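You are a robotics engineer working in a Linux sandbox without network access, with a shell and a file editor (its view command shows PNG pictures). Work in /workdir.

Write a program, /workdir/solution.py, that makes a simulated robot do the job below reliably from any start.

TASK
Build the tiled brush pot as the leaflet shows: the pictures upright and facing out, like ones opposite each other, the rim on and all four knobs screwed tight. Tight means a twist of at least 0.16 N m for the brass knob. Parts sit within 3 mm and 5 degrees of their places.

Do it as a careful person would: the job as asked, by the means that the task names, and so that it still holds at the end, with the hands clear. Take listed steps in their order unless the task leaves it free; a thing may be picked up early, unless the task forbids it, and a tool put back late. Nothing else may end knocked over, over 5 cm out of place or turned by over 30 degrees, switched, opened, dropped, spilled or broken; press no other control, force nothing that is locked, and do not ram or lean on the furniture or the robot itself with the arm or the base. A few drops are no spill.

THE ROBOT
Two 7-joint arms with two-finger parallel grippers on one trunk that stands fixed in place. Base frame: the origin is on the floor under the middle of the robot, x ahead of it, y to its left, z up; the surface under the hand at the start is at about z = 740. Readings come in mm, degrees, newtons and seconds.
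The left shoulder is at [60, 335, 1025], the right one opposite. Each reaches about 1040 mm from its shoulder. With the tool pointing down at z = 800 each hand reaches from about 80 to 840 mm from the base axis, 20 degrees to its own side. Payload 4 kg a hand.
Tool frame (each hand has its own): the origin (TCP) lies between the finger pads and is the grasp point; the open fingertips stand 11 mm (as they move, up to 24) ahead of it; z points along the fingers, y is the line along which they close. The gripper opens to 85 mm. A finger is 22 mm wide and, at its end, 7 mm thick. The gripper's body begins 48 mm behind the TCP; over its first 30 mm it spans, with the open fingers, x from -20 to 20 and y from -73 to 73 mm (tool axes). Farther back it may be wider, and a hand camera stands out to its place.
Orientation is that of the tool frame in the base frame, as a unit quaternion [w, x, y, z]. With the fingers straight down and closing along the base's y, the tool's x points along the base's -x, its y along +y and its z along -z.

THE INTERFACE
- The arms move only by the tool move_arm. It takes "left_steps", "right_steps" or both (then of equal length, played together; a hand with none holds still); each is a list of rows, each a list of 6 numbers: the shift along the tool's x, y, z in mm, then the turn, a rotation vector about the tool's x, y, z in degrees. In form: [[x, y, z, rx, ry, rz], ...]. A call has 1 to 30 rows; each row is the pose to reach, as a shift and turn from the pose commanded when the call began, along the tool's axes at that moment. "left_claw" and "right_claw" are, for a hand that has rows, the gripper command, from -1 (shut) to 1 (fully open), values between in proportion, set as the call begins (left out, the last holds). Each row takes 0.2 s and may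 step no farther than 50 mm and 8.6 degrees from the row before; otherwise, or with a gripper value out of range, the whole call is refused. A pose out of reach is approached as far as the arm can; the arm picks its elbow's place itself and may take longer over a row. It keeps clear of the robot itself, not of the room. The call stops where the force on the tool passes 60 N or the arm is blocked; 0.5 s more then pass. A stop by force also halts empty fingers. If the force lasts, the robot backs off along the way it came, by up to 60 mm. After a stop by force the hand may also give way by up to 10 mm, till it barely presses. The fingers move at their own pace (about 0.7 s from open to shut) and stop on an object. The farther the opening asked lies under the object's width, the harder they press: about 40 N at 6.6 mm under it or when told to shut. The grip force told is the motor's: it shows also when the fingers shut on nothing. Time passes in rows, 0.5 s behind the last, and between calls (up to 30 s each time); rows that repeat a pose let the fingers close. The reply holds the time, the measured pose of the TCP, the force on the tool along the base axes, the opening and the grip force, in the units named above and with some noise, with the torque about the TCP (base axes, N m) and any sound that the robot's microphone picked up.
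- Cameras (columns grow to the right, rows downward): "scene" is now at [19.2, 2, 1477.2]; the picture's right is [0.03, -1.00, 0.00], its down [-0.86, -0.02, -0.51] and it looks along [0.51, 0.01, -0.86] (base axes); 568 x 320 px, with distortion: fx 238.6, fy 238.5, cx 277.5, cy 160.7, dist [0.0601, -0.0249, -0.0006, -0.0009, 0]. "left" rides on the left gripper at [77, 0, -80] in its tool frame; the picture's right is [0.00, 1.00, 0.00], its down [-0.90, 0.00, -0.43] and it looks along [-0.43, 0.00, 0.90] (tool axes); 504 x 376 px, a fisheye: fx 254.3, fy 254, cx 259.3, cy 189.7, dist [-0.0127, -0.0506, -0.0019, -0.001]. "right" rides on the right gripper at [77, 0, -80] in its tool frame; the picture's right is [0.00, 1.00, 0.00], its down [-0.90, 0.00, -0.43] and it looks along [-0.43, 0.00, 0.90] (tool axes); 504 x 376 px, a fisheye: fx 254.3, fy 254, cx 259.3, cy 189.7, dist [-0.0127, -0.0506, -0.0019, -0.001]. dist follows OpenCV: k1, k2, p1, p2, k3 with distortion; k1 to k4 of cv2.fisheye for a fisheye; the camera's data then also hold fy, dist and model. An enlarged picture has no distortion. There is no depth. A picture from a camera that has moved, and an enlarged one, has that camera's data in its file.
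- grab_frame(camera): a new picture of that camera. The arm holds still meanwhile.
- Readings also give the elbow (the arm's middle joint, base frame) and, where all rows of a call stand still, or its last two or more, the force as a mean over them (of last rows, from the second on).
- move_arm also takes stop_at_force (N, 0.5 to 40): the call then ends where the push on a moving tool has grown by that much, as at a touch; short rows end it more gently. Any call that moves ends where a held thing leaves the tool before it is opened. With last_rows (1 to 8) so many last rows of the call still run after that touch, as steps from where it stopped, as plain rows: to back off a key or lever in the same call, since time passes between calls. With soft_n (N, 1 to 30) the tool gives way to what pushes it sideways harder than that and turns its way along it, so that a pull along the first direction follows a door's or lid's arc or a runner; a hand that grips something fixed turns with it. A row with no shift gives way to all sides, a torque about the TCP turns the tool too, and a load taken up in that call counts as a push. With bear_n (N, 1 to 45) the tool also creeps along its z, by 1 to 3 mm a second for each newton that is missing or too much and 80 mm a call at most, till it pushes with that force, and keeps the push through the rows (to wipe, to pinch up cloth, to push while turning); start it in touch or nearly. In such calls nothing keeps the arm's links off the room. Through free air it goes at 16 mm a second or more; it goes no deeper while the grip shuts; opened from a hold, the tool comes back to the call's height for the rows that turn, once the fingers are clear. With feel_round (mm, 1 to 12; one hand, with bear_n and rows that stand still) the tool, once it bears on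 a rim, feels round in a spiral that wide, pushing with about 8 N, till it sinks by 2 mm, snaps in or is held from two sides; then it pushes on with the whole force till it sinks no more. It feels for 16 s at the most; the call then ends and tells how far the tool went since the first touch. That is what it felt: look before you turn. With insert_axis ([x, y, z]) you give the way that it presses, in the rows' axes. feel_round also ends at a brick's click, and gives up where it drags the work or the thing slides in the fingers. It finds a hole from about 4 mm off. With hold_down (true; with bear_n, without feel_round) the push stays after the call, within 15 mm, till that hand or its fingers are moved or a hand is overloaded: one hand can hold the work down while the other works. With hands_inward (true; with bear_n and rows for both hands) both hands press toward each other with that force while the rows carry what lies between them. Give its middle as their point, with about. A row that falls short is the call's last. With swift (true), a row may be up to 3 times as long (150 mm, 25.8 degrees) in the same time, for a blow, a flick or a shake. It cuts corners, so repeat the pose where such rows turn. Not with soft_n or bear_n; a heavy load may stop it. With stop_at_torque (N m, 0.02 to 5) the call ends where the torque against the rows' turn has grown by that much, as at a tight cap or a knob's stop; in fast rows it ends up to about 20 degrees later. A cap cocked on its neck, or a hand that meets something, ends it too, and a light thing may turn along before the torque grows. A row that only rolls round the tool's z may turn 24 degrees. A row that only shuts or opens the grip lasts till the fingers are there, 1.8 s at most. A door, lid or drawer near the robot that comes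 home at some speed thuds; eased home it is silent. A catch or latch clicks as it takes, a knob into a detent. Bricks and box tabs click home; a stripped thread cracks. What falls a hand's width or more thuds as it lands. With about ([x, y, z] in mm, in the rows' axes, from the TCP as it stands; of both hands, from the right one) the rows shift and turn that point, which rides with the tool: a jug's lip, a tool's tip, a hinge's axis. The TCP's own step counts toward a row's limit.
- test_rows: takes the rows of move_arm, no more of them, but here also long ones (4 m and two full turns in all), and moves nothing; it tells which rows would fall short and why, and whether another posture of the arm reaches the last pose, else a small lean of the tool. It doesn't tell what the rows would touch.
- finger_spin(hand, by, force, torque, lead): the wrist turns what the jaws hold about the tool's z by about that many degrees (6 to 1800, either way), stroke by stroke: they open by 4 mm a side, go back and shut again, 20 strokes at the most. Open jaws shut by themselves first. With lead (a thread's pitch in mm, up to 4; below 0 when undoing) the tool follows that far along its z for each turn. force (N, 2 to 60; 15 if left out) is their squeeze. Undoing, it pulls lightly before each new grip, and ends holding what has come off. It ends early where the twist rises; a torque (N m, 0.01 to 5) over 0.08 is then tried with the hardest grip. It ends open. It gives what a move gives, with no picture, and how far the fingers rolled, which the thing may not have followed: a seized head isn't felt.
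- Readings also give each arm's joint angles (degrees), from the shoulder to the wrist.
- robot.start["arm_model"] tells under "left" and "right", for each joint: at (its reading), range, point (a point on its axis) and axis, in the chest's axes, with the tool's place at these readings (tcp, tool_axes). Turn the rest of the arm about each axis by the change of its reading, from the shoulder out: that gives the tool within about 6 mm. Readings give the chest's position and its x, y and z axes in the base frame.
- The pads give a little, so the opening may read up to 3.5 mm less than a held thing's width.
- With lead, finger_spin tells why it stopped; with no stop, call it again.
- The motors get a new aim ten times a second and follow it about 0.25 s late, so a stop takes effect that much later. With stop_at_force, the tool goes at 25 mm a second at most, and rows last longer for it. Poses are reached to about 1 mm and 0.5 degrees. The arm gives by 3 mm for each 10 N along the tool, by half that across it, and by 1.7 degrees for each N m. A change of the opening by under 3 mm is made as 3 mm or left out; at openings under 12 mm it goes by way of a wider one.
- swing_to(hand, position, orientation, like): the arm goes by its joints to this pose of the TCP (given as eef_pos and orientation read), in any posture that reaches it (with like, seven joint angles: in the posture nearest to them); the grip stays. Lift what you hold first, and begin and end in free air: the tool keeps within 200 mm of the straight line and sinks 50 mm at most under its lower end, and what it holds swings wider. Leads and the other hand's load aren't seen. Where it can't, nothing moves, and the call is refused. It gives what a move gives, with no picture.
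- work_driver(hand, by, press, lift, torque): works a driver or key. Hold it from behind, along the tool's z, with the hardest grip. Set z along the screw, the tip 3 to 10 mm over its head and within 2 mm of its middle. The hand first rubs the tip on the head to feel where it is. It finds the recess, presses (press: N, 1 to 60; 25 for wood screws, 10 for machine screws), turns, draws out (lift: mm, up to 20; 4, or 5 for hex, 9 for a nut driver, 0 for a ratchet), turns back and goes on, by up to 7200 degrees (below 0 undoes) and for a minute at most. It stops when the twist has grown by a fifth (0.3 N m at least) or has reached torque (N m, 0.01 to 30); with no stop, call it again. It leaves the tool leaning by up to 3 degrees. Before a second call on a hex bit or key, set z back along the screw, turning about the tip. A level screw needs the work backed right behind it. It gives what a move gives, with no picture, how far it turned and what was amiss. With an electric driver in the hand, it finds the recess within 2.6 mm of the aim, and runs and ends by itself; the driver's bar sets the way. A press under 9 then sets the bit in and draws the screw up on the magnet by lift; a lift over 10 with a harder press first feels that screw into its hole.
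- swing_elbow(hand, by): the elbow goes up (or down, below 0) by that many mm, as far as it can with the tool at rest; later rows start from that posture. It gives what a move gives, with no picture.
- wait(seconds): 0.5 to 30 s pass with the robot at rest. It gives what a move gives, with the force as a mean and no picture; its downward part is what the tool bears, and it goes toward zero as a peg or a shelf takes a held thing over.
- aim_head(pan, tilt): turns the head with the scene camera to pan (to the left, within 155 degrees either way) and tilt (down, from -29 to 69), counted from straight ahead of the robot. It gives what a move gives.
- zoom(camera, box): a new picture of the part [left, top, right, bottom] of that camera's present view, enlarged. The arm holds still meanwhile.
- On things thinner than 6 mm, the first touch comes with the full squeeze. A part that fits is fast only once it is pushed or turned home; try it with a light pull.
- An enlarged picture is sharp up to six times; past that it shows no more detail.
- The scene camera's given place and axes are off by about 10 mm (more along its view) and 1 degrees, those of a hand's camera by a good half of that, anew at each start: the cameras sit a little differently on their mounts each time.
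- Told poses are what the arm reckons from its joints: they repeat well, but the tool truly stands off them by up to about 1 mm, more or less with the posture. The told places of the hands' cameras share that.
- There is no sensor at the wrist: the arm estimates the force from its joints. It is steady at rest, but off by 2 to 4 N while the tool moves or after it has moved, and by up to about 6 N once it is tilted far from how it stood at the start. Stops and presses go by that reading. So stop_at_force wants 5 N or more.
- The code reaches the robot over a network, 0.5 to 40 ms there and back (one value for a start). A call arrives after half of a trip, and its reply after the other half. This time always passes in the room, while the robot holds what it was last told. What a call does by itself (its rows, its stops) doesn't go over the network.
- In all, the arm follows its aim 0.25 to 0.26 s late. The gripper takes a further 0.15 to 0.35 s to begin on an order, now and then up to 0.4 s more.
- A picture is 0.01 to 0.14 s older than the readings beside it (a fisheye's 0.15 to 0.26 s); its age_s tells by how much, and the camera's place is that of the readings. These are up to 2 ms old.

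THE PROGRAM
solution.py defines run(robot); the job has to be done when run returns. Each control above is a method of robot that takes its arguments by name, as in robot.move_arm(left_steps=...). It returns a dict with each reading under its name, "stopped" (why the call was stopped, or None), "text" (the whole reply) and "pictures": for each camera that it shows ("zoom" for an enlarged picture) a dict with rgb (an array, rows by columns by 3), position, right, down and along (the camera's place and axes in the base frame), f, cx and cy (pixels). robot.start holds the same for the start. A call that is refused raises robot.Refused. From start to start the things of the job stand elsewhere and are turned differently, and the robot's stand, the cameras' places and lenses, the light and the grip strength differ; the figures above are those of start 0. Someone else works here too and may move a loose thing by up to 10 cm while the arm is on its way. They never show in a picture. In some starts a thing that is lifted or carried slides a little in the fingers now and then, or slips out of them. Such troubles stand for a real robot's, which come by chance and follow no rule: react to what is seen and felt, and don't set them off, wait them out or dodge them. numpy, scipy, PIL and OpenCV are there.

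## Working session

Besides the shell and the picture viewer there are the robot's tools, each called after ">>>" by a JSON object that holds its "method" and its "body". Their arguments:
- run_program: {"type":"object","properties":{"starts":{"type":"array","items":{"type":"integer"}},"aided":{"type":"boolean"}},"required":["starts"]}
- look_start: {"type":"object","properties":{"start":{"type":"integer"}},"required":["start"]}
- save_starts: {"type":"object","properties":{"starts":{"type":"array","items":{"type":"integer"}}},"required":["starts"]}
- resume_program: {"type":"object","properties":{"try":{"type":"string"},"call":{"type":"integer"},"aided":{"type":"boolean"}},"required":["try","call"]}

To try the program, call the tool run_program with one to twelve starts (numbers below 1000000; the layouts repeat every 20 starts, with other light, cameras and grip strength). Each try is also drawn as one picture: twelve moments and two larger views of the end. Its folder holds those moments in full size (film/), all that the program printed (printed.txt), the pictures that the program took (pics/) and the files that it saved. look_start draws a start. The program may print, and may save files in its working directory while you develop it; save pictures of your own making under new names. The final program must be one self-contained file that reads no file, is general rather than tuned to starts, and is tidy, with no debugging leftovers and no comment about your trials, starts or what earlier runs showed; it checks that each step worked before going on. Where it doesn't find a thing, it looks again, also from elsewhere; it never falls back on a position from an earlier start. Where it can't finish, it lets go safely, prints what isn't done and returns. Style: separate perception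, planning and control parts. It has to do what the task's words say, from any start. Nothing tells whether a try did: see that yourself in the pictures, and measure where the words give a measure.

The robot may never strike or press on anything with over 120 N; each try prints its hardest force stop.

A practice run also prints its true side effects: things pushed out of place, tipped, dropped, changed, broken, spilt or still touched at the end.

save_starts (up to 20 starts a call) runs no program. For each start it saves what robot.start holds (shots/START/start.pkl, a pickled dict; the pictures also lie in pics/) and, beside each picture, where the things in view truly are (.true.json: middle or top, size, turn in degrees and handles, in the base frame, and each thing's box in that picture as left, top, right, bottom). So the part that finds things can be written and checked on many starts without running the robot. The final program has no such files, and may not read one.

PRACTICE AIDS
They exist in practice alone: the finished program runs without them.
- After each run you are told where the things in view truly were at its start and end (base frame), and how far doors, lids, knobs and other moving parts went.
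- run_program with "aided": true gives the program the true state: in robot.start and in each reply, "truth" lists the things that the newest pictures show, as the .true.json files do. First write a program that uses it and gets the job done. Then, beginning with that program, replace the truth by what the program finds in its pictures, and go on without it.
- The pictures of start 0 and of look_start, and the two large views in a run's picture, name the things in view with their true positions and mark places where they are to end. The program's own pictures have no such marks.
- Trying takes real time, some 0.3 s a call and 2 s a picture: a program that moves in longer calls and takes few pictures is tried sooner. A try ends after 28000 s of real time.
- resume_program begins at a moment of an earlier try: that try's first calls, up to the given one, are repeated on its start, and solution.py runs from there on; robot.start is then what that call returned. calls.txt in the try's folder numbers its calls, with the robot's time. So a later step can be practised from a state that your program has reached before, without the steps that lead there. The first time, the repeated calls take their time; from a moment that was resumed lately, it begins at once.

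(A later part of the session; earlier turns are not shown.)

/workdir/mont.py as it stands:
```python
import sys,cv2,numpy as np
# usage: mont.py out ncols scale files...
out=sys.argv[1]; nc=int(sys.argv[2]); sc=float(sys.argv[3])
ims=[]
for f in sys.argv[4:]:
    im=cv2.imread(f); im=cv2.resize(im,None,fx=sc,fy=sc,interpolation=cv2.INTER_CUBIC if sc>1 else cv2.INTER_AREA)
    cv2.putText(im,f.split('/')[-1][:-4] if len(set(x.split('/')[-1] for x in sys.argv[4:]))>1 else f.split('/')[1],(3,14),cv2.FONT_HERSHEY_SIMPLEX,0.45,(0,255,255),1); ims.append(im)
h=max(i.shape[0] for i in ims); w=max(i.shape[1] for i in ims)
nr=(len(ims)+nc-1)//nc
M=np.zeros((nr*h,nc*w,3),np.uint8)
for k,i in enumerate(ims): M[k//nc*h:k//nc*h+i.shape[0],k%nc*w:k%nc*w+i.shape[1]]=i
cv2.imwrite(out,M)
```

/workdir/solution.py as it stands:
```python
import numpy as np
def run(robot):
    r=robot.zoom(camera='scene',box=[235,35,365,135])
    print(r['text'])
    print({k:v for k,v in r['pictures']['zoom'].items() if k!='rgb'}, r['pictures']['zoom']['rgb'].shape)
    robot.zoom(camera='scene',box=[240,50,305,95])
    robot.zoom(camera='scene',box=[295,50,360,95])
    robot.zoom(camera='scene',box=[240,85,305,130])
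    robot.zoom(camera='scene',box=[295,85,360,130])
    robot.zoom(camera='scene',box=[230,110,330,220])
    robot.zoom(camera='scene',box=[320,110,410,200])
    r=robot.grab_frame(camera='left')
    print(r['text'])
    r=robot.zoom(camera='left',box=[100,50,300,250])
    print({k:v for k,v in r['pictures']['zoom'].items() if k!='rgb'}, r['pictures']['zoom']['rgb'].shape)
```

View /workdir/v/a.png

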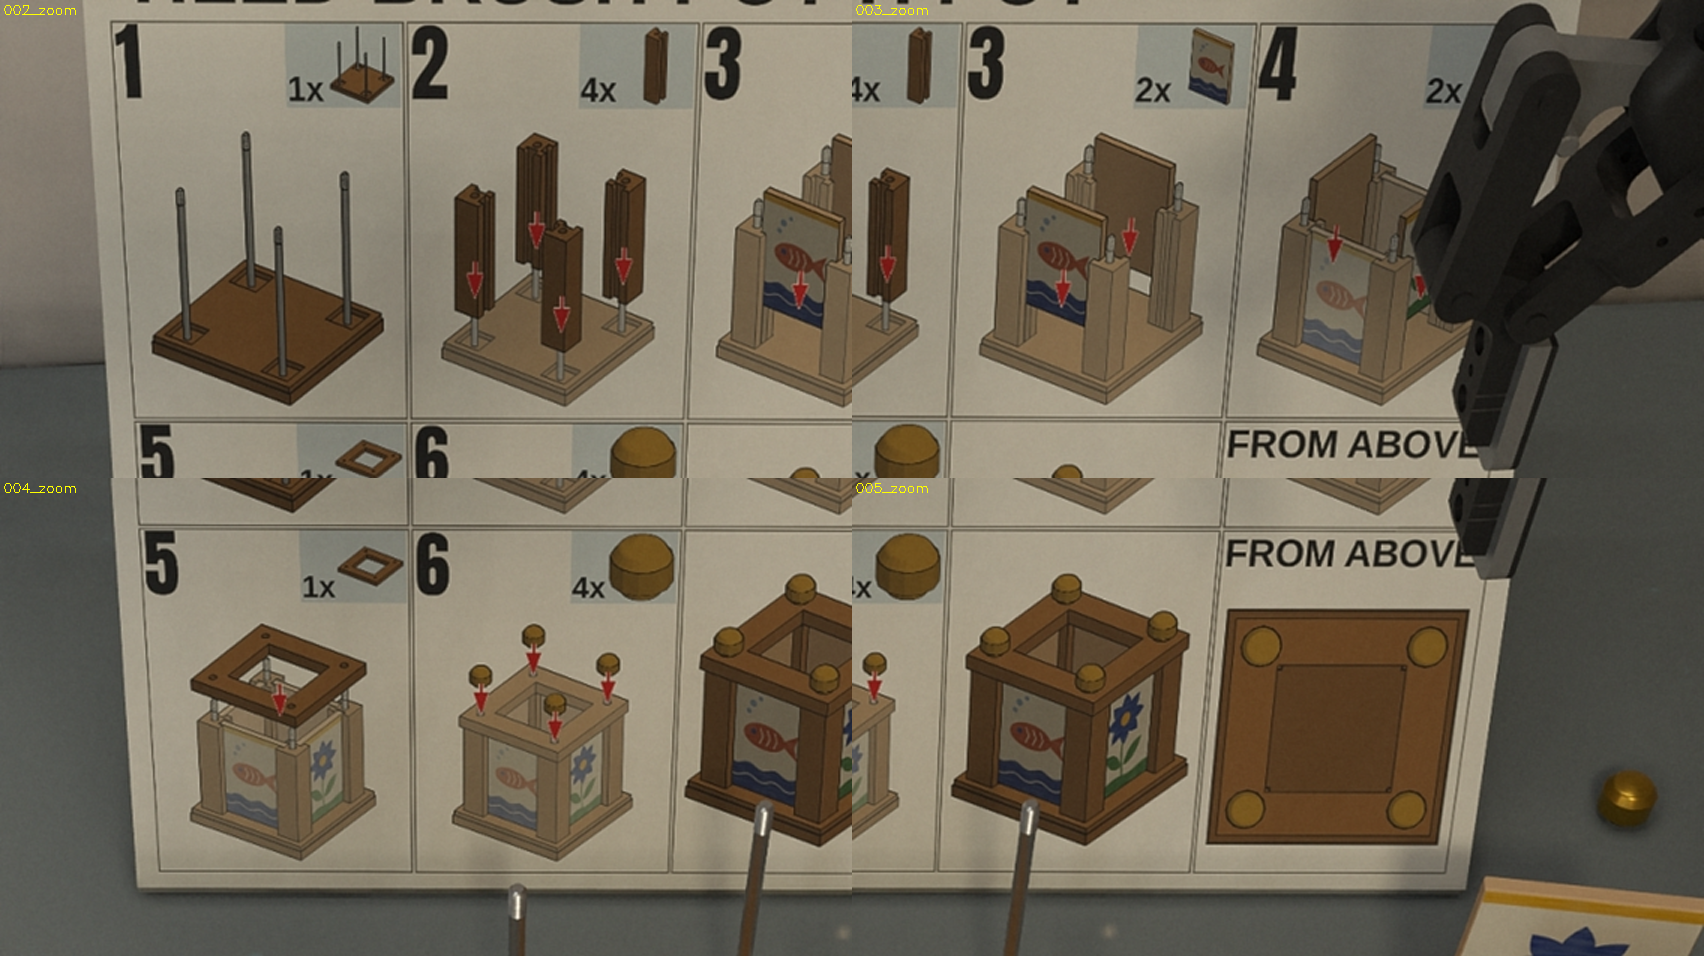

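View /workdir/v/b.png

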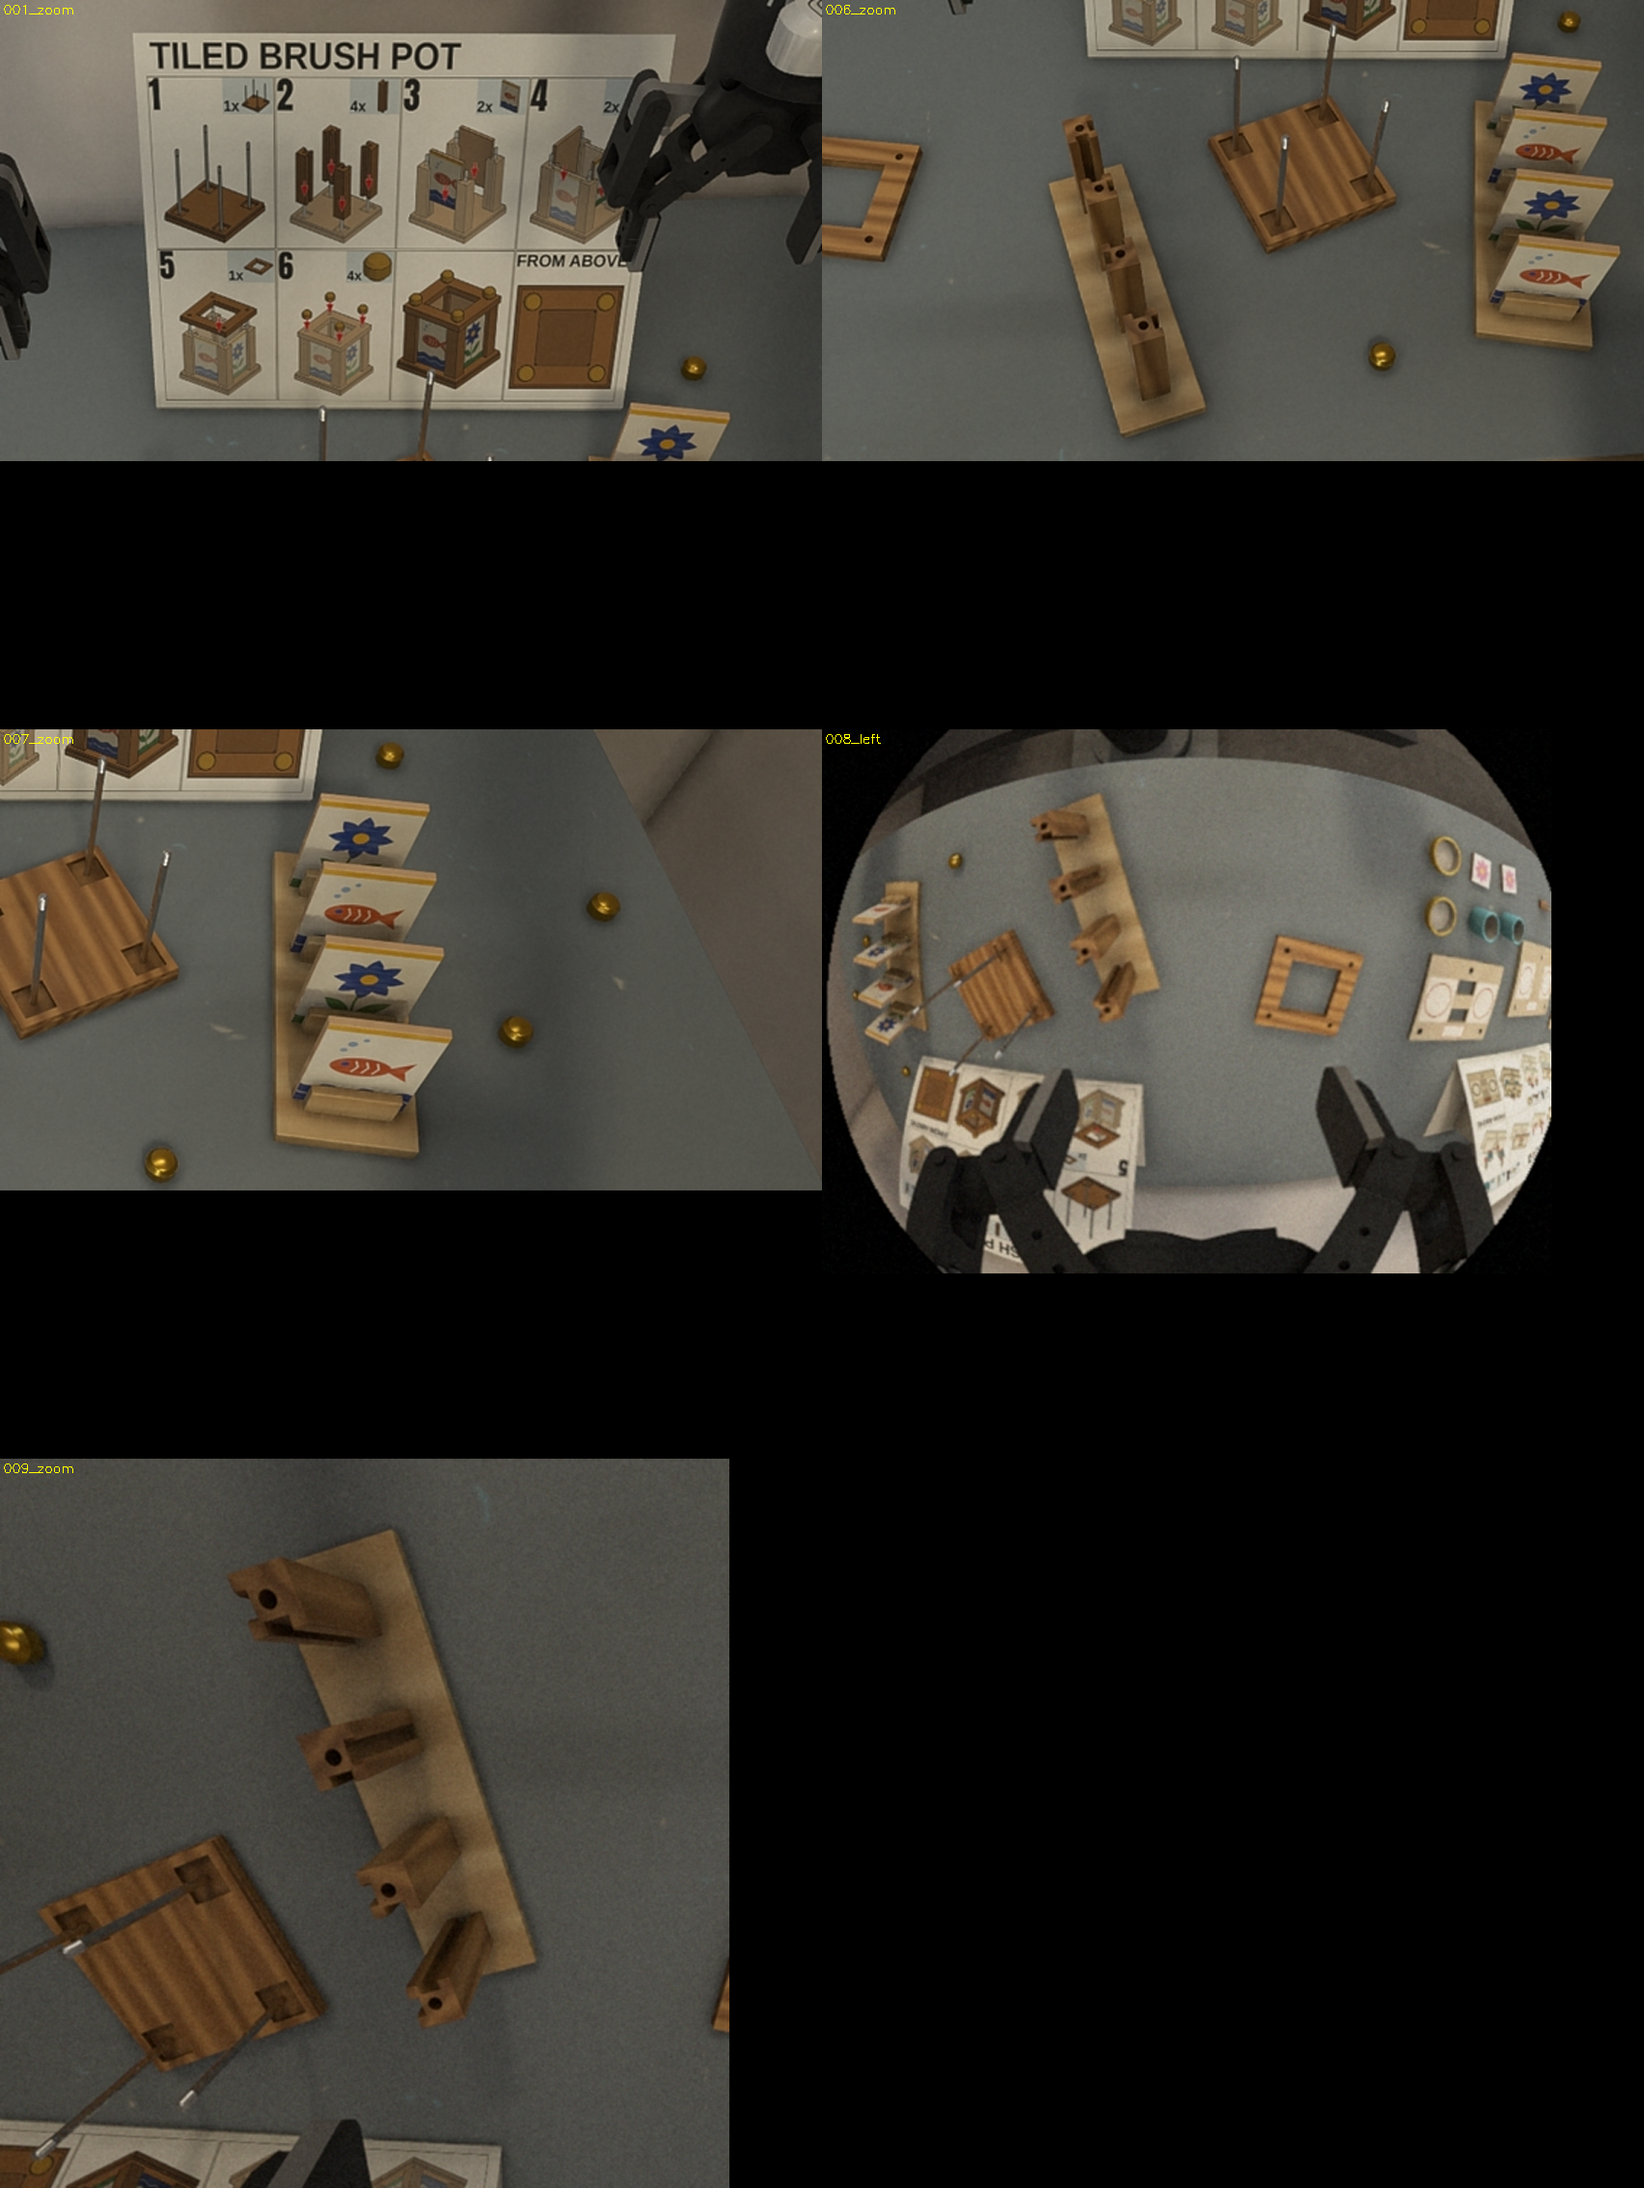

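```bash
cd /workdir; python3 mont.py v/a.png 3 1 $(for i in 0 2 3 4 5 6 7 8 9 10 11 12; do echo shots/$i/pics/000_scene.png; done);  python3 mont.py v/b.png 3 1 $(for i in 13 14 15 16 17 18 19; do echo shots/$i/pics/000_scene.png; done)
```

```text
(no output)
```

View /workdir/v/a.png

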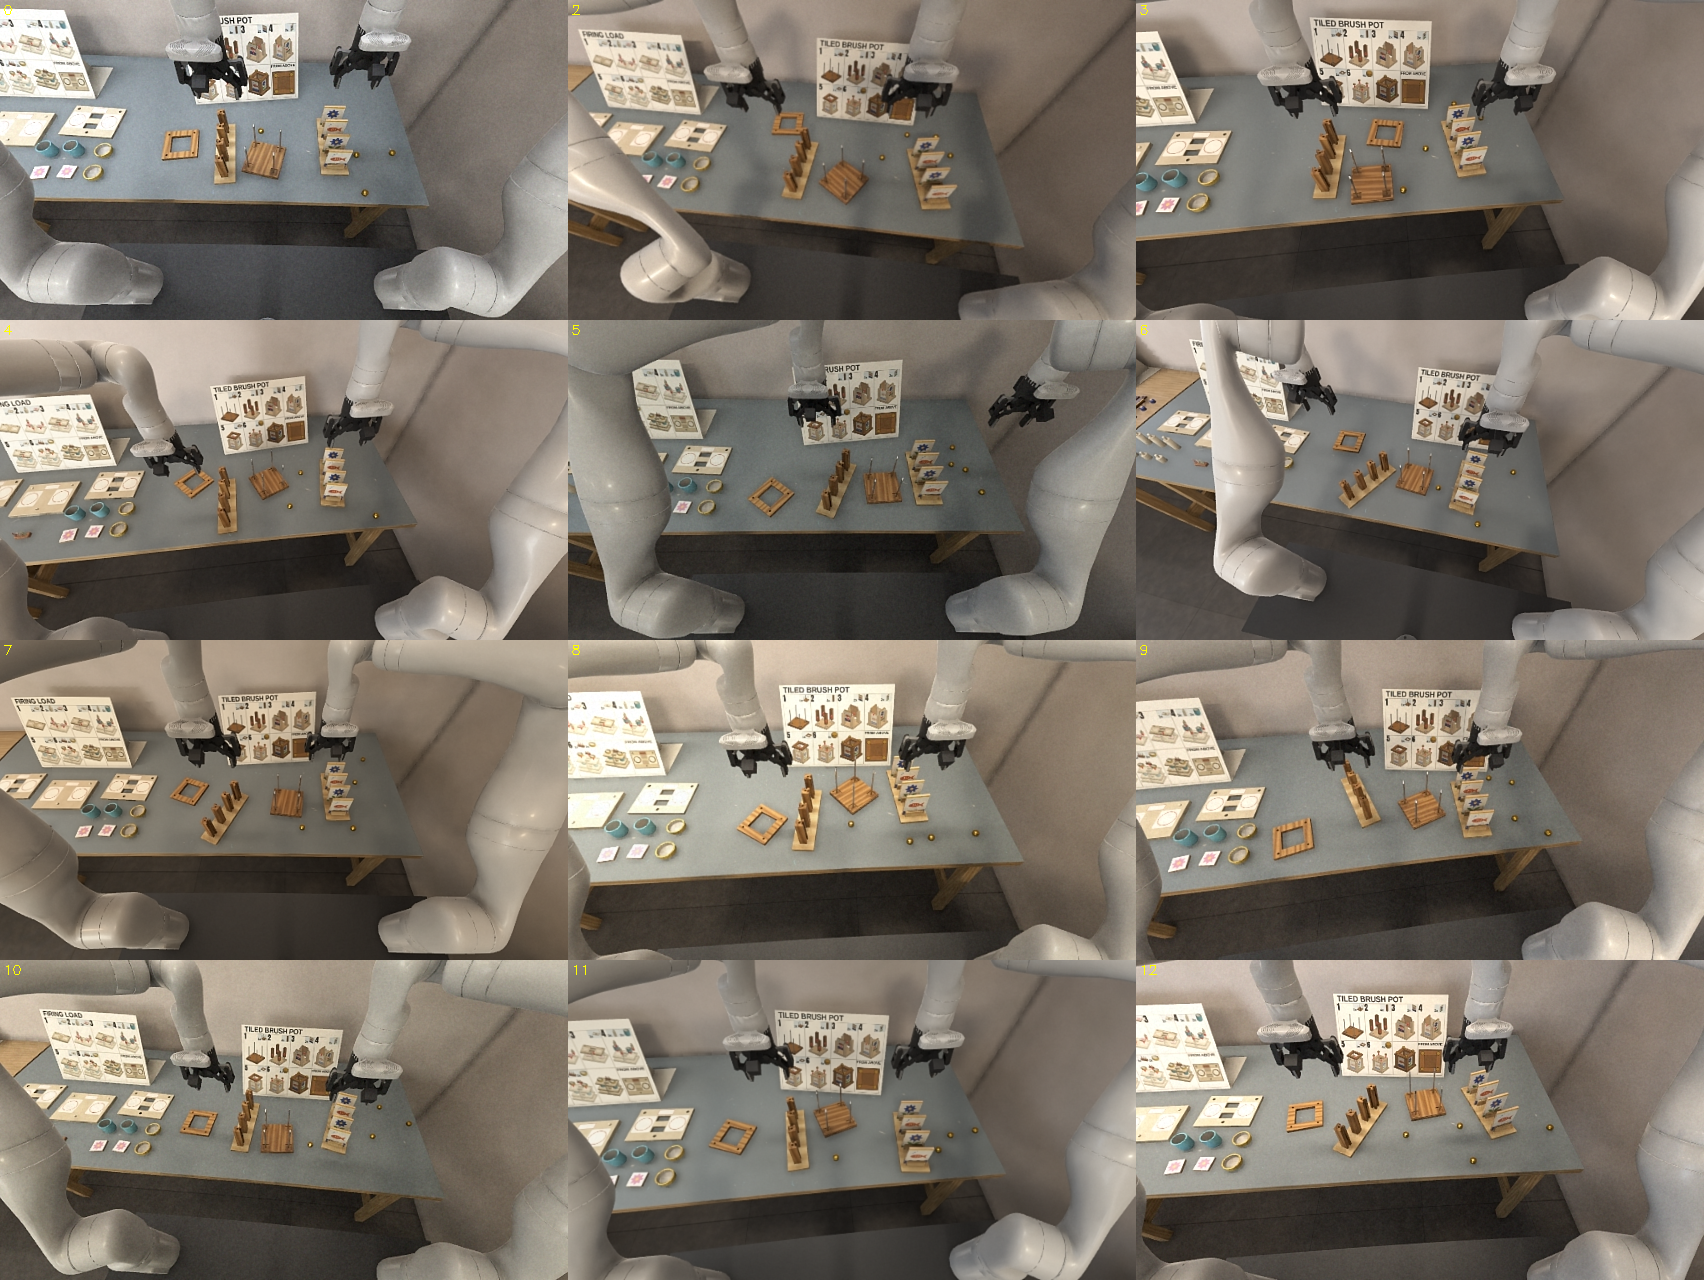

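View /workdir/v/b.png

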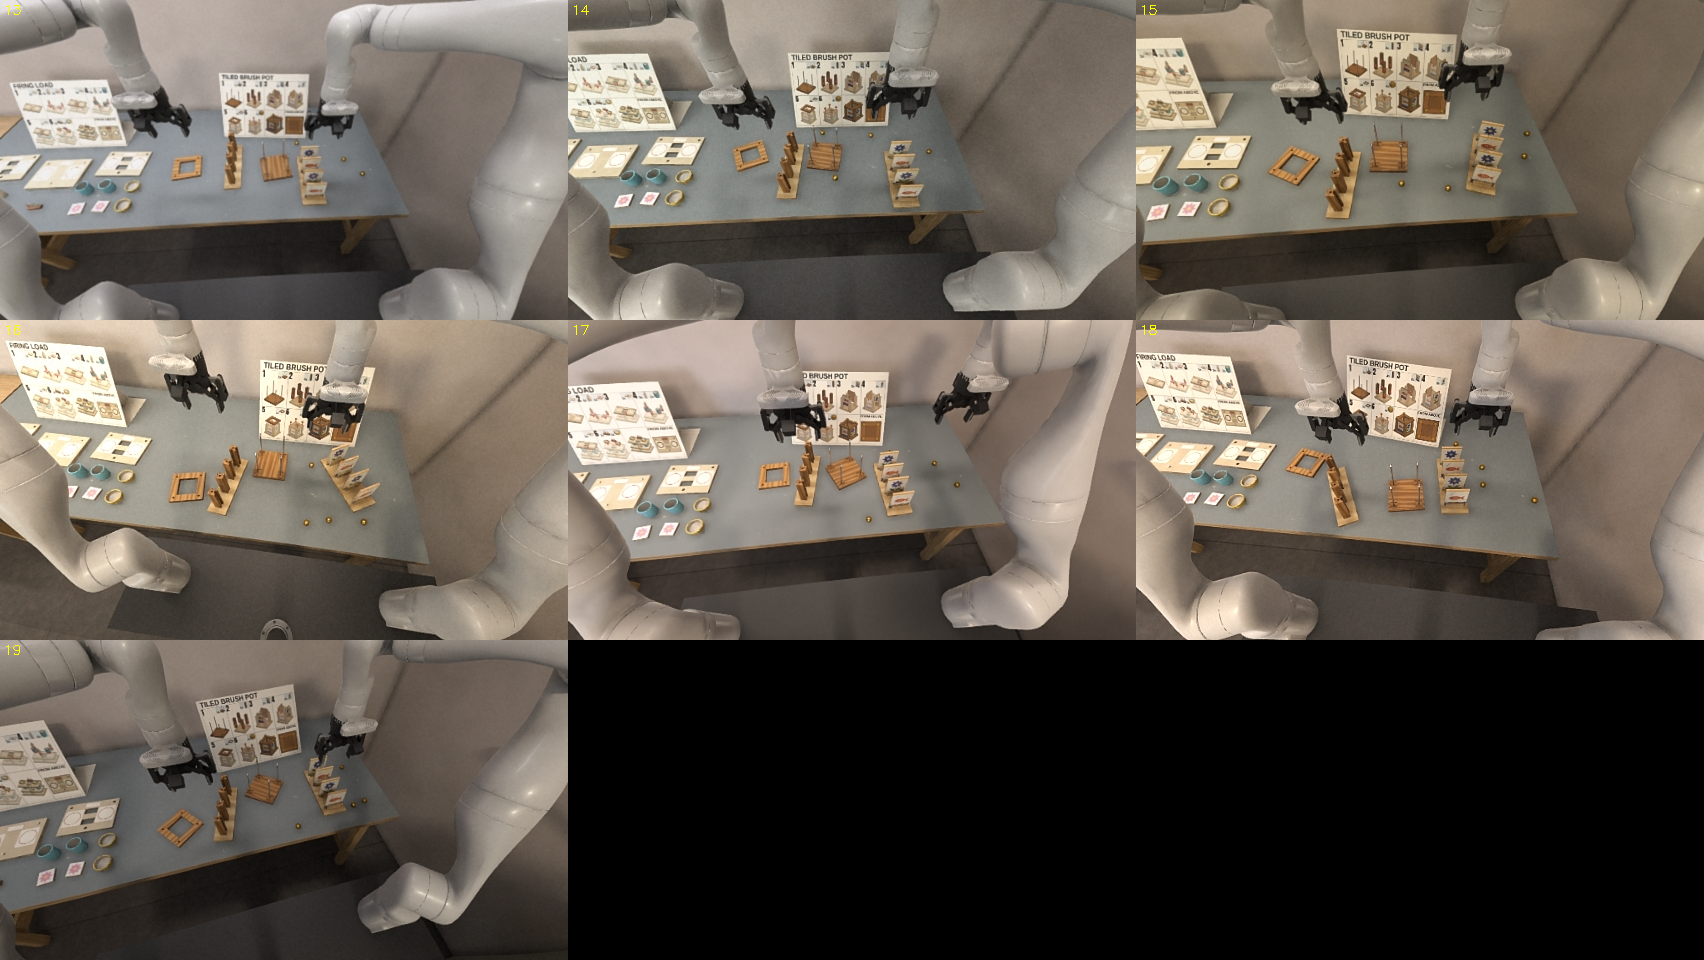

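```bash
cd /workdir; cat > base_lib.py <<'E'
import numpy as np, cv2, pickle, time
from scipy.spatial.transform import Rotation as Rot

def quat_R(q): return Rot.from_quat([q[1],q[2],q[3],q[0]]).as_matrix()
def R_quat(R):
    q=Rot.from_matrix(R).as_quat(); return [q[3],q[0],q[1],q[2]]
def Rz(a): return Rot.from_euler('z',a,degrees=True).as_matrix()
DOWN=np.diag([-1.,1,-1])
def down(yaw,pitch=0): return Rz(yaw)@DOWN@Rot.from_euler('y',pitch,degrees=True).as_matrix()
class Dev:
    def __init__(s,robot): s.robot=robot; s.r=robot.start; s.shots=[]
    def pose(s,h): return np.array(s.r[h+'_eef_pos'],float),quat_R(s.r[h+'_orientation'])
    def call(s,name,**k):
        r=getattr(s.robot,name)(**k)
        if 'left_eef_pos' in r: s.r=r
        return r
    def move(s,h,p,R=None,step=40,astep=8,hold=0,**k):
        p0,R0=s.pose(h)
        if R is None: R=R0
        d=R0.T@(np.array(p,float)-p0); rv=Rot.from_matrix(R0.T@R).as_rotvec(degrees=True)
        n=int(max(1,np.ceil(np.linalg.norm(d)/step),np.ceil(np.linalg.norm(rv)/astep)))
        if n+hold>30:
            f=0.5
            s.move(h,p0+f*(np.array(p)-p0),R0@Rot.from_rotvec(rv*f,degrees=True).as_matrix(),step,astep,0,**k)
            return s.move(h,p,R,step,astep,hold,**k)
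        rows=[[float(x) for x in np.r_[d,rv]*min(1,(i+1)/n)] for i in range(n+hold)]
        return s.call('move_arm',**{h+'_steps':rows},**k)
    def grip(s,h,w,n=4):
        return s.call('move_arm',**{h+'_steps':[[0]*6]*n,h+'_claw':float(np.clip(w/42.5-1,-1,1))})
    def zoom_at(s,h,P,half,tag=''):
        p,R=s.pose(h)
        c=p+R@np.array([77,0,-80.]); A=np.array([[0,1,0],[-.9034,0,-.4289],[-.4289,0,.9034]])
        v=A@R.T@(np.array(P)-c); th=np.arctan2(np.hypot(v[0],v[1]),v[2])
        u=np.array([259.3,189.7])+254*th*(1-0.0127*th**2-0.05*th**4)*v[:2]/np.hypot(v[0],v[1])
        box=[int(max(0,u[0]-half)),int(max(0,u[1]-half)),int(min(504,u[0]+half)),int(min(376,u[1]+half))]
        r=s.call('zoom',camera=h,box=box)
        s.shots.append(dict(tag=tag,hand=h,p=p,R=R,pic=r['pictures']['zoom']))
        return r
    def things(s,name): return [t for t in s.truth if t['name']==name]
E
cat > main.py <<'E'
def run(robot):
    d=Dev(robot); print(robot.start['truth'] if 'truth' in robot.start else None)
    tr=robot.start['truth']; d.truth=tr['things'] if isinstance(tr,dict) else tr
    b=d.things('pot base')[0]; c=np.array(b['centre'][:2])
    t0=time.time()
    r=d.move('right',[500,-400,1050])
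    print(time.time()-t0,r['text'],r.keys(),r['pictures'].keys())
    def look(h,P,yaw,pitch,dist,half,tag):
        R=down(yaw,pitch); ax=R@np.array([-.4289,0,.9034]); p=np.array(P)-ax*dist-R@np.array([77,0,-80.])
        print(tag,'tcp',p.round(1))
        d.move(h,p,R); r=d.move(h,p,R,hold=1)
        print('  err',(d.pose(h)[0]-p).round(2),Rot.from_matrix(R.T@d.pose(h)[1]).as_rotvec(degrees=True).round(2),r[h+'_joint angles'])
        t0=time.time(); d.zoom_at(h,P,half,tag); print('zoom time',time.time()-t0)
    look('left',[*c,810],b['yaw'],-25,260,85,'base top')
    look('left',[*c,810],b['yaw'],0,260,95,'base 25')
    look('left',[*c,830],b['yaw'],20,260,95,'base 45')
    rod=c+(Rz(b['yaw'])@[-45,45,0])[:2]
    d.zoom_at('left',[*rod,870],30,'rod')
    d.zoom_at('left',[*rod,755],30,'socket')
    p=d.things('grooved post')[1]
    d.move('left',[450,50,1000],down(0))
    look('left',[*p['centre'][:2],857],p['yaw'],-25,170,40,'post top')
    look('left',[*p['centre'][:2],857],p['yaw'],0,240,40,'post 25')
    p=d.things('square rim')[0]
    d.move('left',[500,250,1000],down(0))
    look('left',[*p['centre'][:2],752],p['yaw']+90,-25,230,80,'rim top')
    look('left',[*p['centre'][:2],752],p['yaw']+90,0,240,80,'rim 25')
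    p=d.things('tall fish tile')[0]
    look('right',[*p['centre'][:2],851],p['yaw']+90,-25,170,65,'tile top')
    look('right',[*p['centre'][:2],815],p['yaw']+90,10,260,75,'tile 35')
    p=d.things('brass knob')[0]
    d.move('right',[450,-450,1000],down(0))
    look('right',[*p['centre'][:2],750],0,-25,200,35,'knob top')
    look('right',[*p['centre'][:2],750],0,35,200,35,'knob 60')
    pickle.dump(d.shots,open('shots.pkl','wb'))
E
cat base_lib.py main.py > solution.py
```

```text
(no output)
```

>>> {"method": "run_program", "body": {"starts": [1], "aided": true}}

```text
start 1: the program ran to its end; ended at 38 s after 39 calls; force stops 0; side effects: none; picture: runs/004_start1/film.png
truly, at the start (base frame, mm): pot base middle [530.0, -121.0, 809.0], turned 20.0 degrees; grooved post middle [329.0, 22.0, 804.0], turned -75.0 degrees; tall fish tile middle [377.0, -300.0, 802.0], turned -102.0 degrees; grooved post middle [389.0, 37.0, 804.0], turned 15.0 degrees; tall flower tile middle [438.0, -313.0, 802.0], turned -102.0 degrees; grooved post middle [449.0, 53.0, 804.0], turned -75.0 degrees; tall fish tile middle [499.0, -326.0, 802.0], turned -102.0 degrees; grooved post middle [509.0, 68.0, 804.0], turned -165.0 degrees; tall flower tile middle [559.0, -339.0, 802.0], turned -102.0 degrees; square rim middle [535.0, 301.0, 746.0], turned -101.0 degrees; brass knob middle [425.0, -436.0, 749.0], turned 41.0 degrees; brass knob middle [530.0, -540.0, 749.0], turned -64.0 degrees; brass knob middle [341.0, -166.0, 749.0], turned -36.0 degrees; brass knob middle [698.0, -419.0, 749.0], turned 7.0 degrees; tile rack middle [468.0, -319.0, 759.0], turned -102.0 degrees; peg stand middle [419.0, 45.0, 757.0], turned -75.0 degrees
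truly, at the end (base frame, mm): pot base middle [530.0, -121.0, 809.0], turned 20.0 degrees; grooved post middle [329.0, 22.0, 804.0], turned -75.0 degrees; tall fish tile middle [377.0, -300.0, 802.0], turned -102.0 degrees; grooved post middle [389.0, 37.0, 804.0], turned 15.0 degrees; tall flower tile middle [438.0, -313.0, 802.0], turned -102.0 degrees; grooved post middle [449.0, 53.0, 804.0], turned -75.0 degrees; tall fish tile middle [499.0, -326.0, 802.0], turned -102.0 degrees; grooved post middle [509.0, 68.0, 804.0], turned -165.0 degrees; tall flower tile middle [559.0, -339.0, 802.0], turned -102.0 degrees; square rim middle [535.0, 301.0, 746.0], turned -101.0 degrees; brass knob middle [425.0, -436.0, 749.0], turned 41.0 degrees; brass knob middle [530.0, -540.0, 749.0], turned -64.0 degrees; brass knob middle [341.0, -166.0, 749.0], turned -36.0 degrees; brass knob middle [698.0, -419.0, 749.0], turned 7.0 degrees; tile rack middle [468.0, -319.0, 759.0], turned -102.0 degrees; unfired yellow dish middle [421.0, 490.0, 750.0], turned -95.0 degrees
, -0.31, -0.08]
right_grip_width: 85.3
right_grip_force: 0.1
right_joint angles: [-50.9, 40.1, -80.4, 81.0, 39.2, 90.7, 154.1]
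right_elbow: [219.1, -544.0, 1350.9]
right joints allow a turn about the tool's z of: [360.0, -40.0]
chest position: [0.1, 0.2, 1024.7]
chest axes: [[1.0, 0.0, 0.0], [0.0, 1.0, 0.0], [0.0, 0.0, 1.0]]
head pan, tilt: [-4.7, 56.9] dict_keys(['stopped', 'text', 't', 'left_eef_pos', 'left_orientation', 'left_force', 'left_moment', 'left_grip_width', 'left_grip_force', 'left_joint angles', 'left_elbow', 'right_eef_pos', 'right_orientation', 'right_force', 'right_moment', 'right_grip_width', 'right_grip_force', 'right_joint angles', 'right_elbow', "right joints allow a turn about the tool's z of", 'chest position', 'chest axes', 'head pan, tilt', 'truth', 'pictures']) dict_keys([])
base top tcp [ 439.1 -154.1  935.8]
  err [-0.3   0.09  0.41] [0.13 0.14 0.39] [54.5, 45.8, -19.9, 66.0, 41.0, 73.9, 78.6]
zoom time 0.608238697052002
base 25 tcp [ 497.6 -132.8  964.9]
  err [0.23 1.1  0.32] [-0.21 -0.15 -0.28] [37.1, 53.1, -29.9, 42.5, 23.7, 88.7, 102.9]
zoom time 0.5033903121948242
base 45 tcp [ 549.3 -114.   987.3]
  err [-16.1   -5.73  -7.05] [-0.06 -6.37 -0.07] [37.3, 68.9, -32.1, 3.4, 18.5, 114.8, 115.9]
zoom time 0.510347843170166
post top tcp [362.5  29.9 925.4]
  err [-0.24 -0.41  0.29] [-0.01  0.18 -0.06] [54.4, 20.9, -9.9, 111.9, 38.2, 49.0, 75.6]
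zoom time 0.5847654342651367
post 25 tcp [363.9  30.3 993.8]
  err [ 0.65 -0.19  0.68] [ 0.11  0.01 -0.06] [27.8, 20.7, -22.9, 92.8, 8.4, 68.2, 112.4]
zoom time 0.573920726776123
rim top tcp [462.7 315.  858.7]
  err [ 0.07 -0.35  0.54] [0.05 0.16 0.04] [-18.8, 20.7, -20.7, 134.3, 50.0, 2.9, 142.5]
zoom time 0.5930790901184082
rim 25 tcp [509.5 305.9 888.8]
  err [0.76 0.35 0.38] [-0.11  0.01  0.02] [-26.2, 37.2, -45.8, 98.1, 30.9, 58.0, 160.2]
zoom time 0.7474064826965332
tile top tcp [ 350.2 -294.3  919.4]
  err [-0.41 -0.09  0.29] [-0.12  0.28 -0.34] [-82.4, 6.3, -104.1, 142.7, 49.4, 25.4, 104.9]
zoom time 0.5891234874725342
tile 35 tcp [ 370.1 -298.5  973.5]
  err [0.74 0.33 0.08] [-0.   -0.08  0.1 ] [-48.8, 33.0, -78.1, 105.9, 26.4, 76.5, 130.0]
zoom time 0.777195930480957
knob top tcp [ 374.5 -436.   837.5]
  err [ 1.51 -0.7   1.06] [-0.16  0.4  -0.2 ] [-81.7, 54.6, -86.1, 144.8, 97.8, 48.7, 107.4]
zoom time 0.5102236270904541
knob 60 tcp [ 475.6 -436.   837.5]
  err [-0.46  0.3  -1.01] [-0.03 -0.2   0.11] [-35.6, 70.9, -64.4, 68.7, 47.5, 106.5, 154.7]
zoom time 0.45295286178588867
```

```bash
cd /workdir; ls runs/004_start1 runs/004_start1/pics; 
```

```text
runs/004_start1:
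calls.txt
film
film.png
pics
printed.txt
shots.pkl
solution.py

runs/004_start1/pics:
000_left.json
000_left.png
000_right.json
000_right.png
000_scene.json
000_scene.png
004_zoom.json
004_zoom.png
008_zoom.json
008_zoom.png
011_zoom.json
011_zoom.png
012_zoom.json
012_zoom.png
013_zoom.json
013_zoom.png
018_zoom.json
018_zoom.png
021_zoom.json
021_zoom.png
026_zoom.json
026_zoom.png
030_zoom.json
030_zoom.png
033_zoom.json
033_zoom.png
037_zoom.json
037_zoom.png
041_zoom.json
041_zoom.png
045_zoom.json
045_zoom.png
```

```bash
cd /workdir; head -c 5500 runs/004_start1/printed.txt | tail -c 2600; python3 mont.py v/a.png 4 0.85 runs/004_start1/pics/*zoom.png
```

```text
1049.8]
right_orientation: [0.0, 0.0, 1.0, 0.002]
right_force: [-0.6, 1.6, 3.2]
right_moment: [-0.03, -0.31, -0.08]
right_grip_width: 85.3
right_grip_force: 0.1
right_joint angles: [-50.9, 40.1, -80.4, 81.0, 39.2, 90.7, 154.1]
right_elbow: [219.1, -544.0, 1350.9]
right joints allow a turn about the tool's z of: [360.0, -40.0]
chest position: [0.1, 0.2, 1024.7]
chest axes: [[1.0, 0.0, 0.0], [0.0, 1.0, 0.0], [0.0, 0.0, 1.0]]
head pan, tilt: [-4.7, 56.9] dict_keys(['stopped', 'text', 't', 'left_eef_pos', 'left_orientation', 'left_force', 'left_moment', 'left_grip_width', 'left_grip_force', 'left_joint angles', 'left_elbow', 'right_eef_pos', 'right_orientation', 'right_force', 'right_moment', 'right_grip_width', 'right_grip_force', 'right_joint angles', 'right_elbow', "right joints allow a turn about the tool's z of", 'chest position', 'chest axes', 'head pan, tilt', 'truth', 'pictures']) dict_keys([])
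base top tcp [ 439.1 -154.1  935.8]
  err [-0.3   0.09  0.41] [0.13 0.14 0.39] [54.5, 45.8, -19.9, 66.0, 41.0, 73.9, 78.6]
zoom time 0.608238697052002
base 25 tcp [ 497.6 -132.8  964.9]
  err [0.23 1.1  0.32] [-0.21 -0.15 -0.28] [37.1, 53.1, -29.9, 42.5, 23.7, 88.7, 102.9]
zoom time 0.5033903121948242
base 45 tcp [ 549.3 -114.   987.3]
  err [-16.1   -5.73  -7.05] [-0.06 -6.37 -0.07] [37.3, 68.9, -32.1, 3.4, 18.5, 114.8, 115.9]
zoom time 0.510347843170166
post top tcp [362.5  29.9 925.4]
  err [-0.24 -0.41  0.29] [-0.01  0.18 -0.06] [54.4, 20.9, -9.9, 111.9, 38.2, 49.0, 75.6]
zoom time 0.5847654342651367
post 25 tcp [363.9  30.3 993.8]
  err [ 0.65 -0.19  0.68] [ 0.11  0.01 -0.06] [27.8, 20.7, -22.9, 92.8, 8.4, 68.2, 112.4]
zoom time 0.573920726776123
rim top tcp [462.7 315.  858.7]
  err [ 0.07 -0.35  0.54] [0.05 0.16 0.04] [-18.8, 20.7, -20.7, 134.3, 50.0, 2.9, 142.5]
zoom time 0.5930790901184082
rim 25 tcp [509.5 305.9 888.8]
  err [0.76 0.35 0.38] [-0.11  0.01  0.02] [-26.2, 37.2, -45.8, 98.1, 30.9, 58.0, 160.2]
zoom time 0.7474064826965332
tile top tcp [ 350.2 -294.3  919.4]
  err [-0.41 -0.09  0.29] [-0.12  0.28 -0.34] [-82.4, 6.3, -104.1, 142.7, 49.4, 25.4, 104.9]
zoom time 0.5891234874725342
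tile 35 tcp [ 370.1 -298.5  973.5]
  err [0.74 0.33 0.08] [-0.   -0.08  0.1 ] [-48.8, 33.0, -78.1, 105.9, 26.4, 76.5, 130.0]
zoom time 0.777195930480957
knob top tcp [ 374.5 -436.   837.5]
  err [ 1.51 -0.7   1.06] [-0.16  0.4  -0.2 ] [-81.7, 54.6, -86.1, 144.8, 97.8, 48.7, 107.4]
zoom time 0.5102236270904541
knob 60 tcp [ 475.6 -436.   837.5]
  err [-0.46  0.3  -1.01] [-0.03 -0.2   0.11] [-35.6, 70.9, -64.4, 68.7, 47.5, 106.5, 154.7]
zoom time 0.45295286178588867
```

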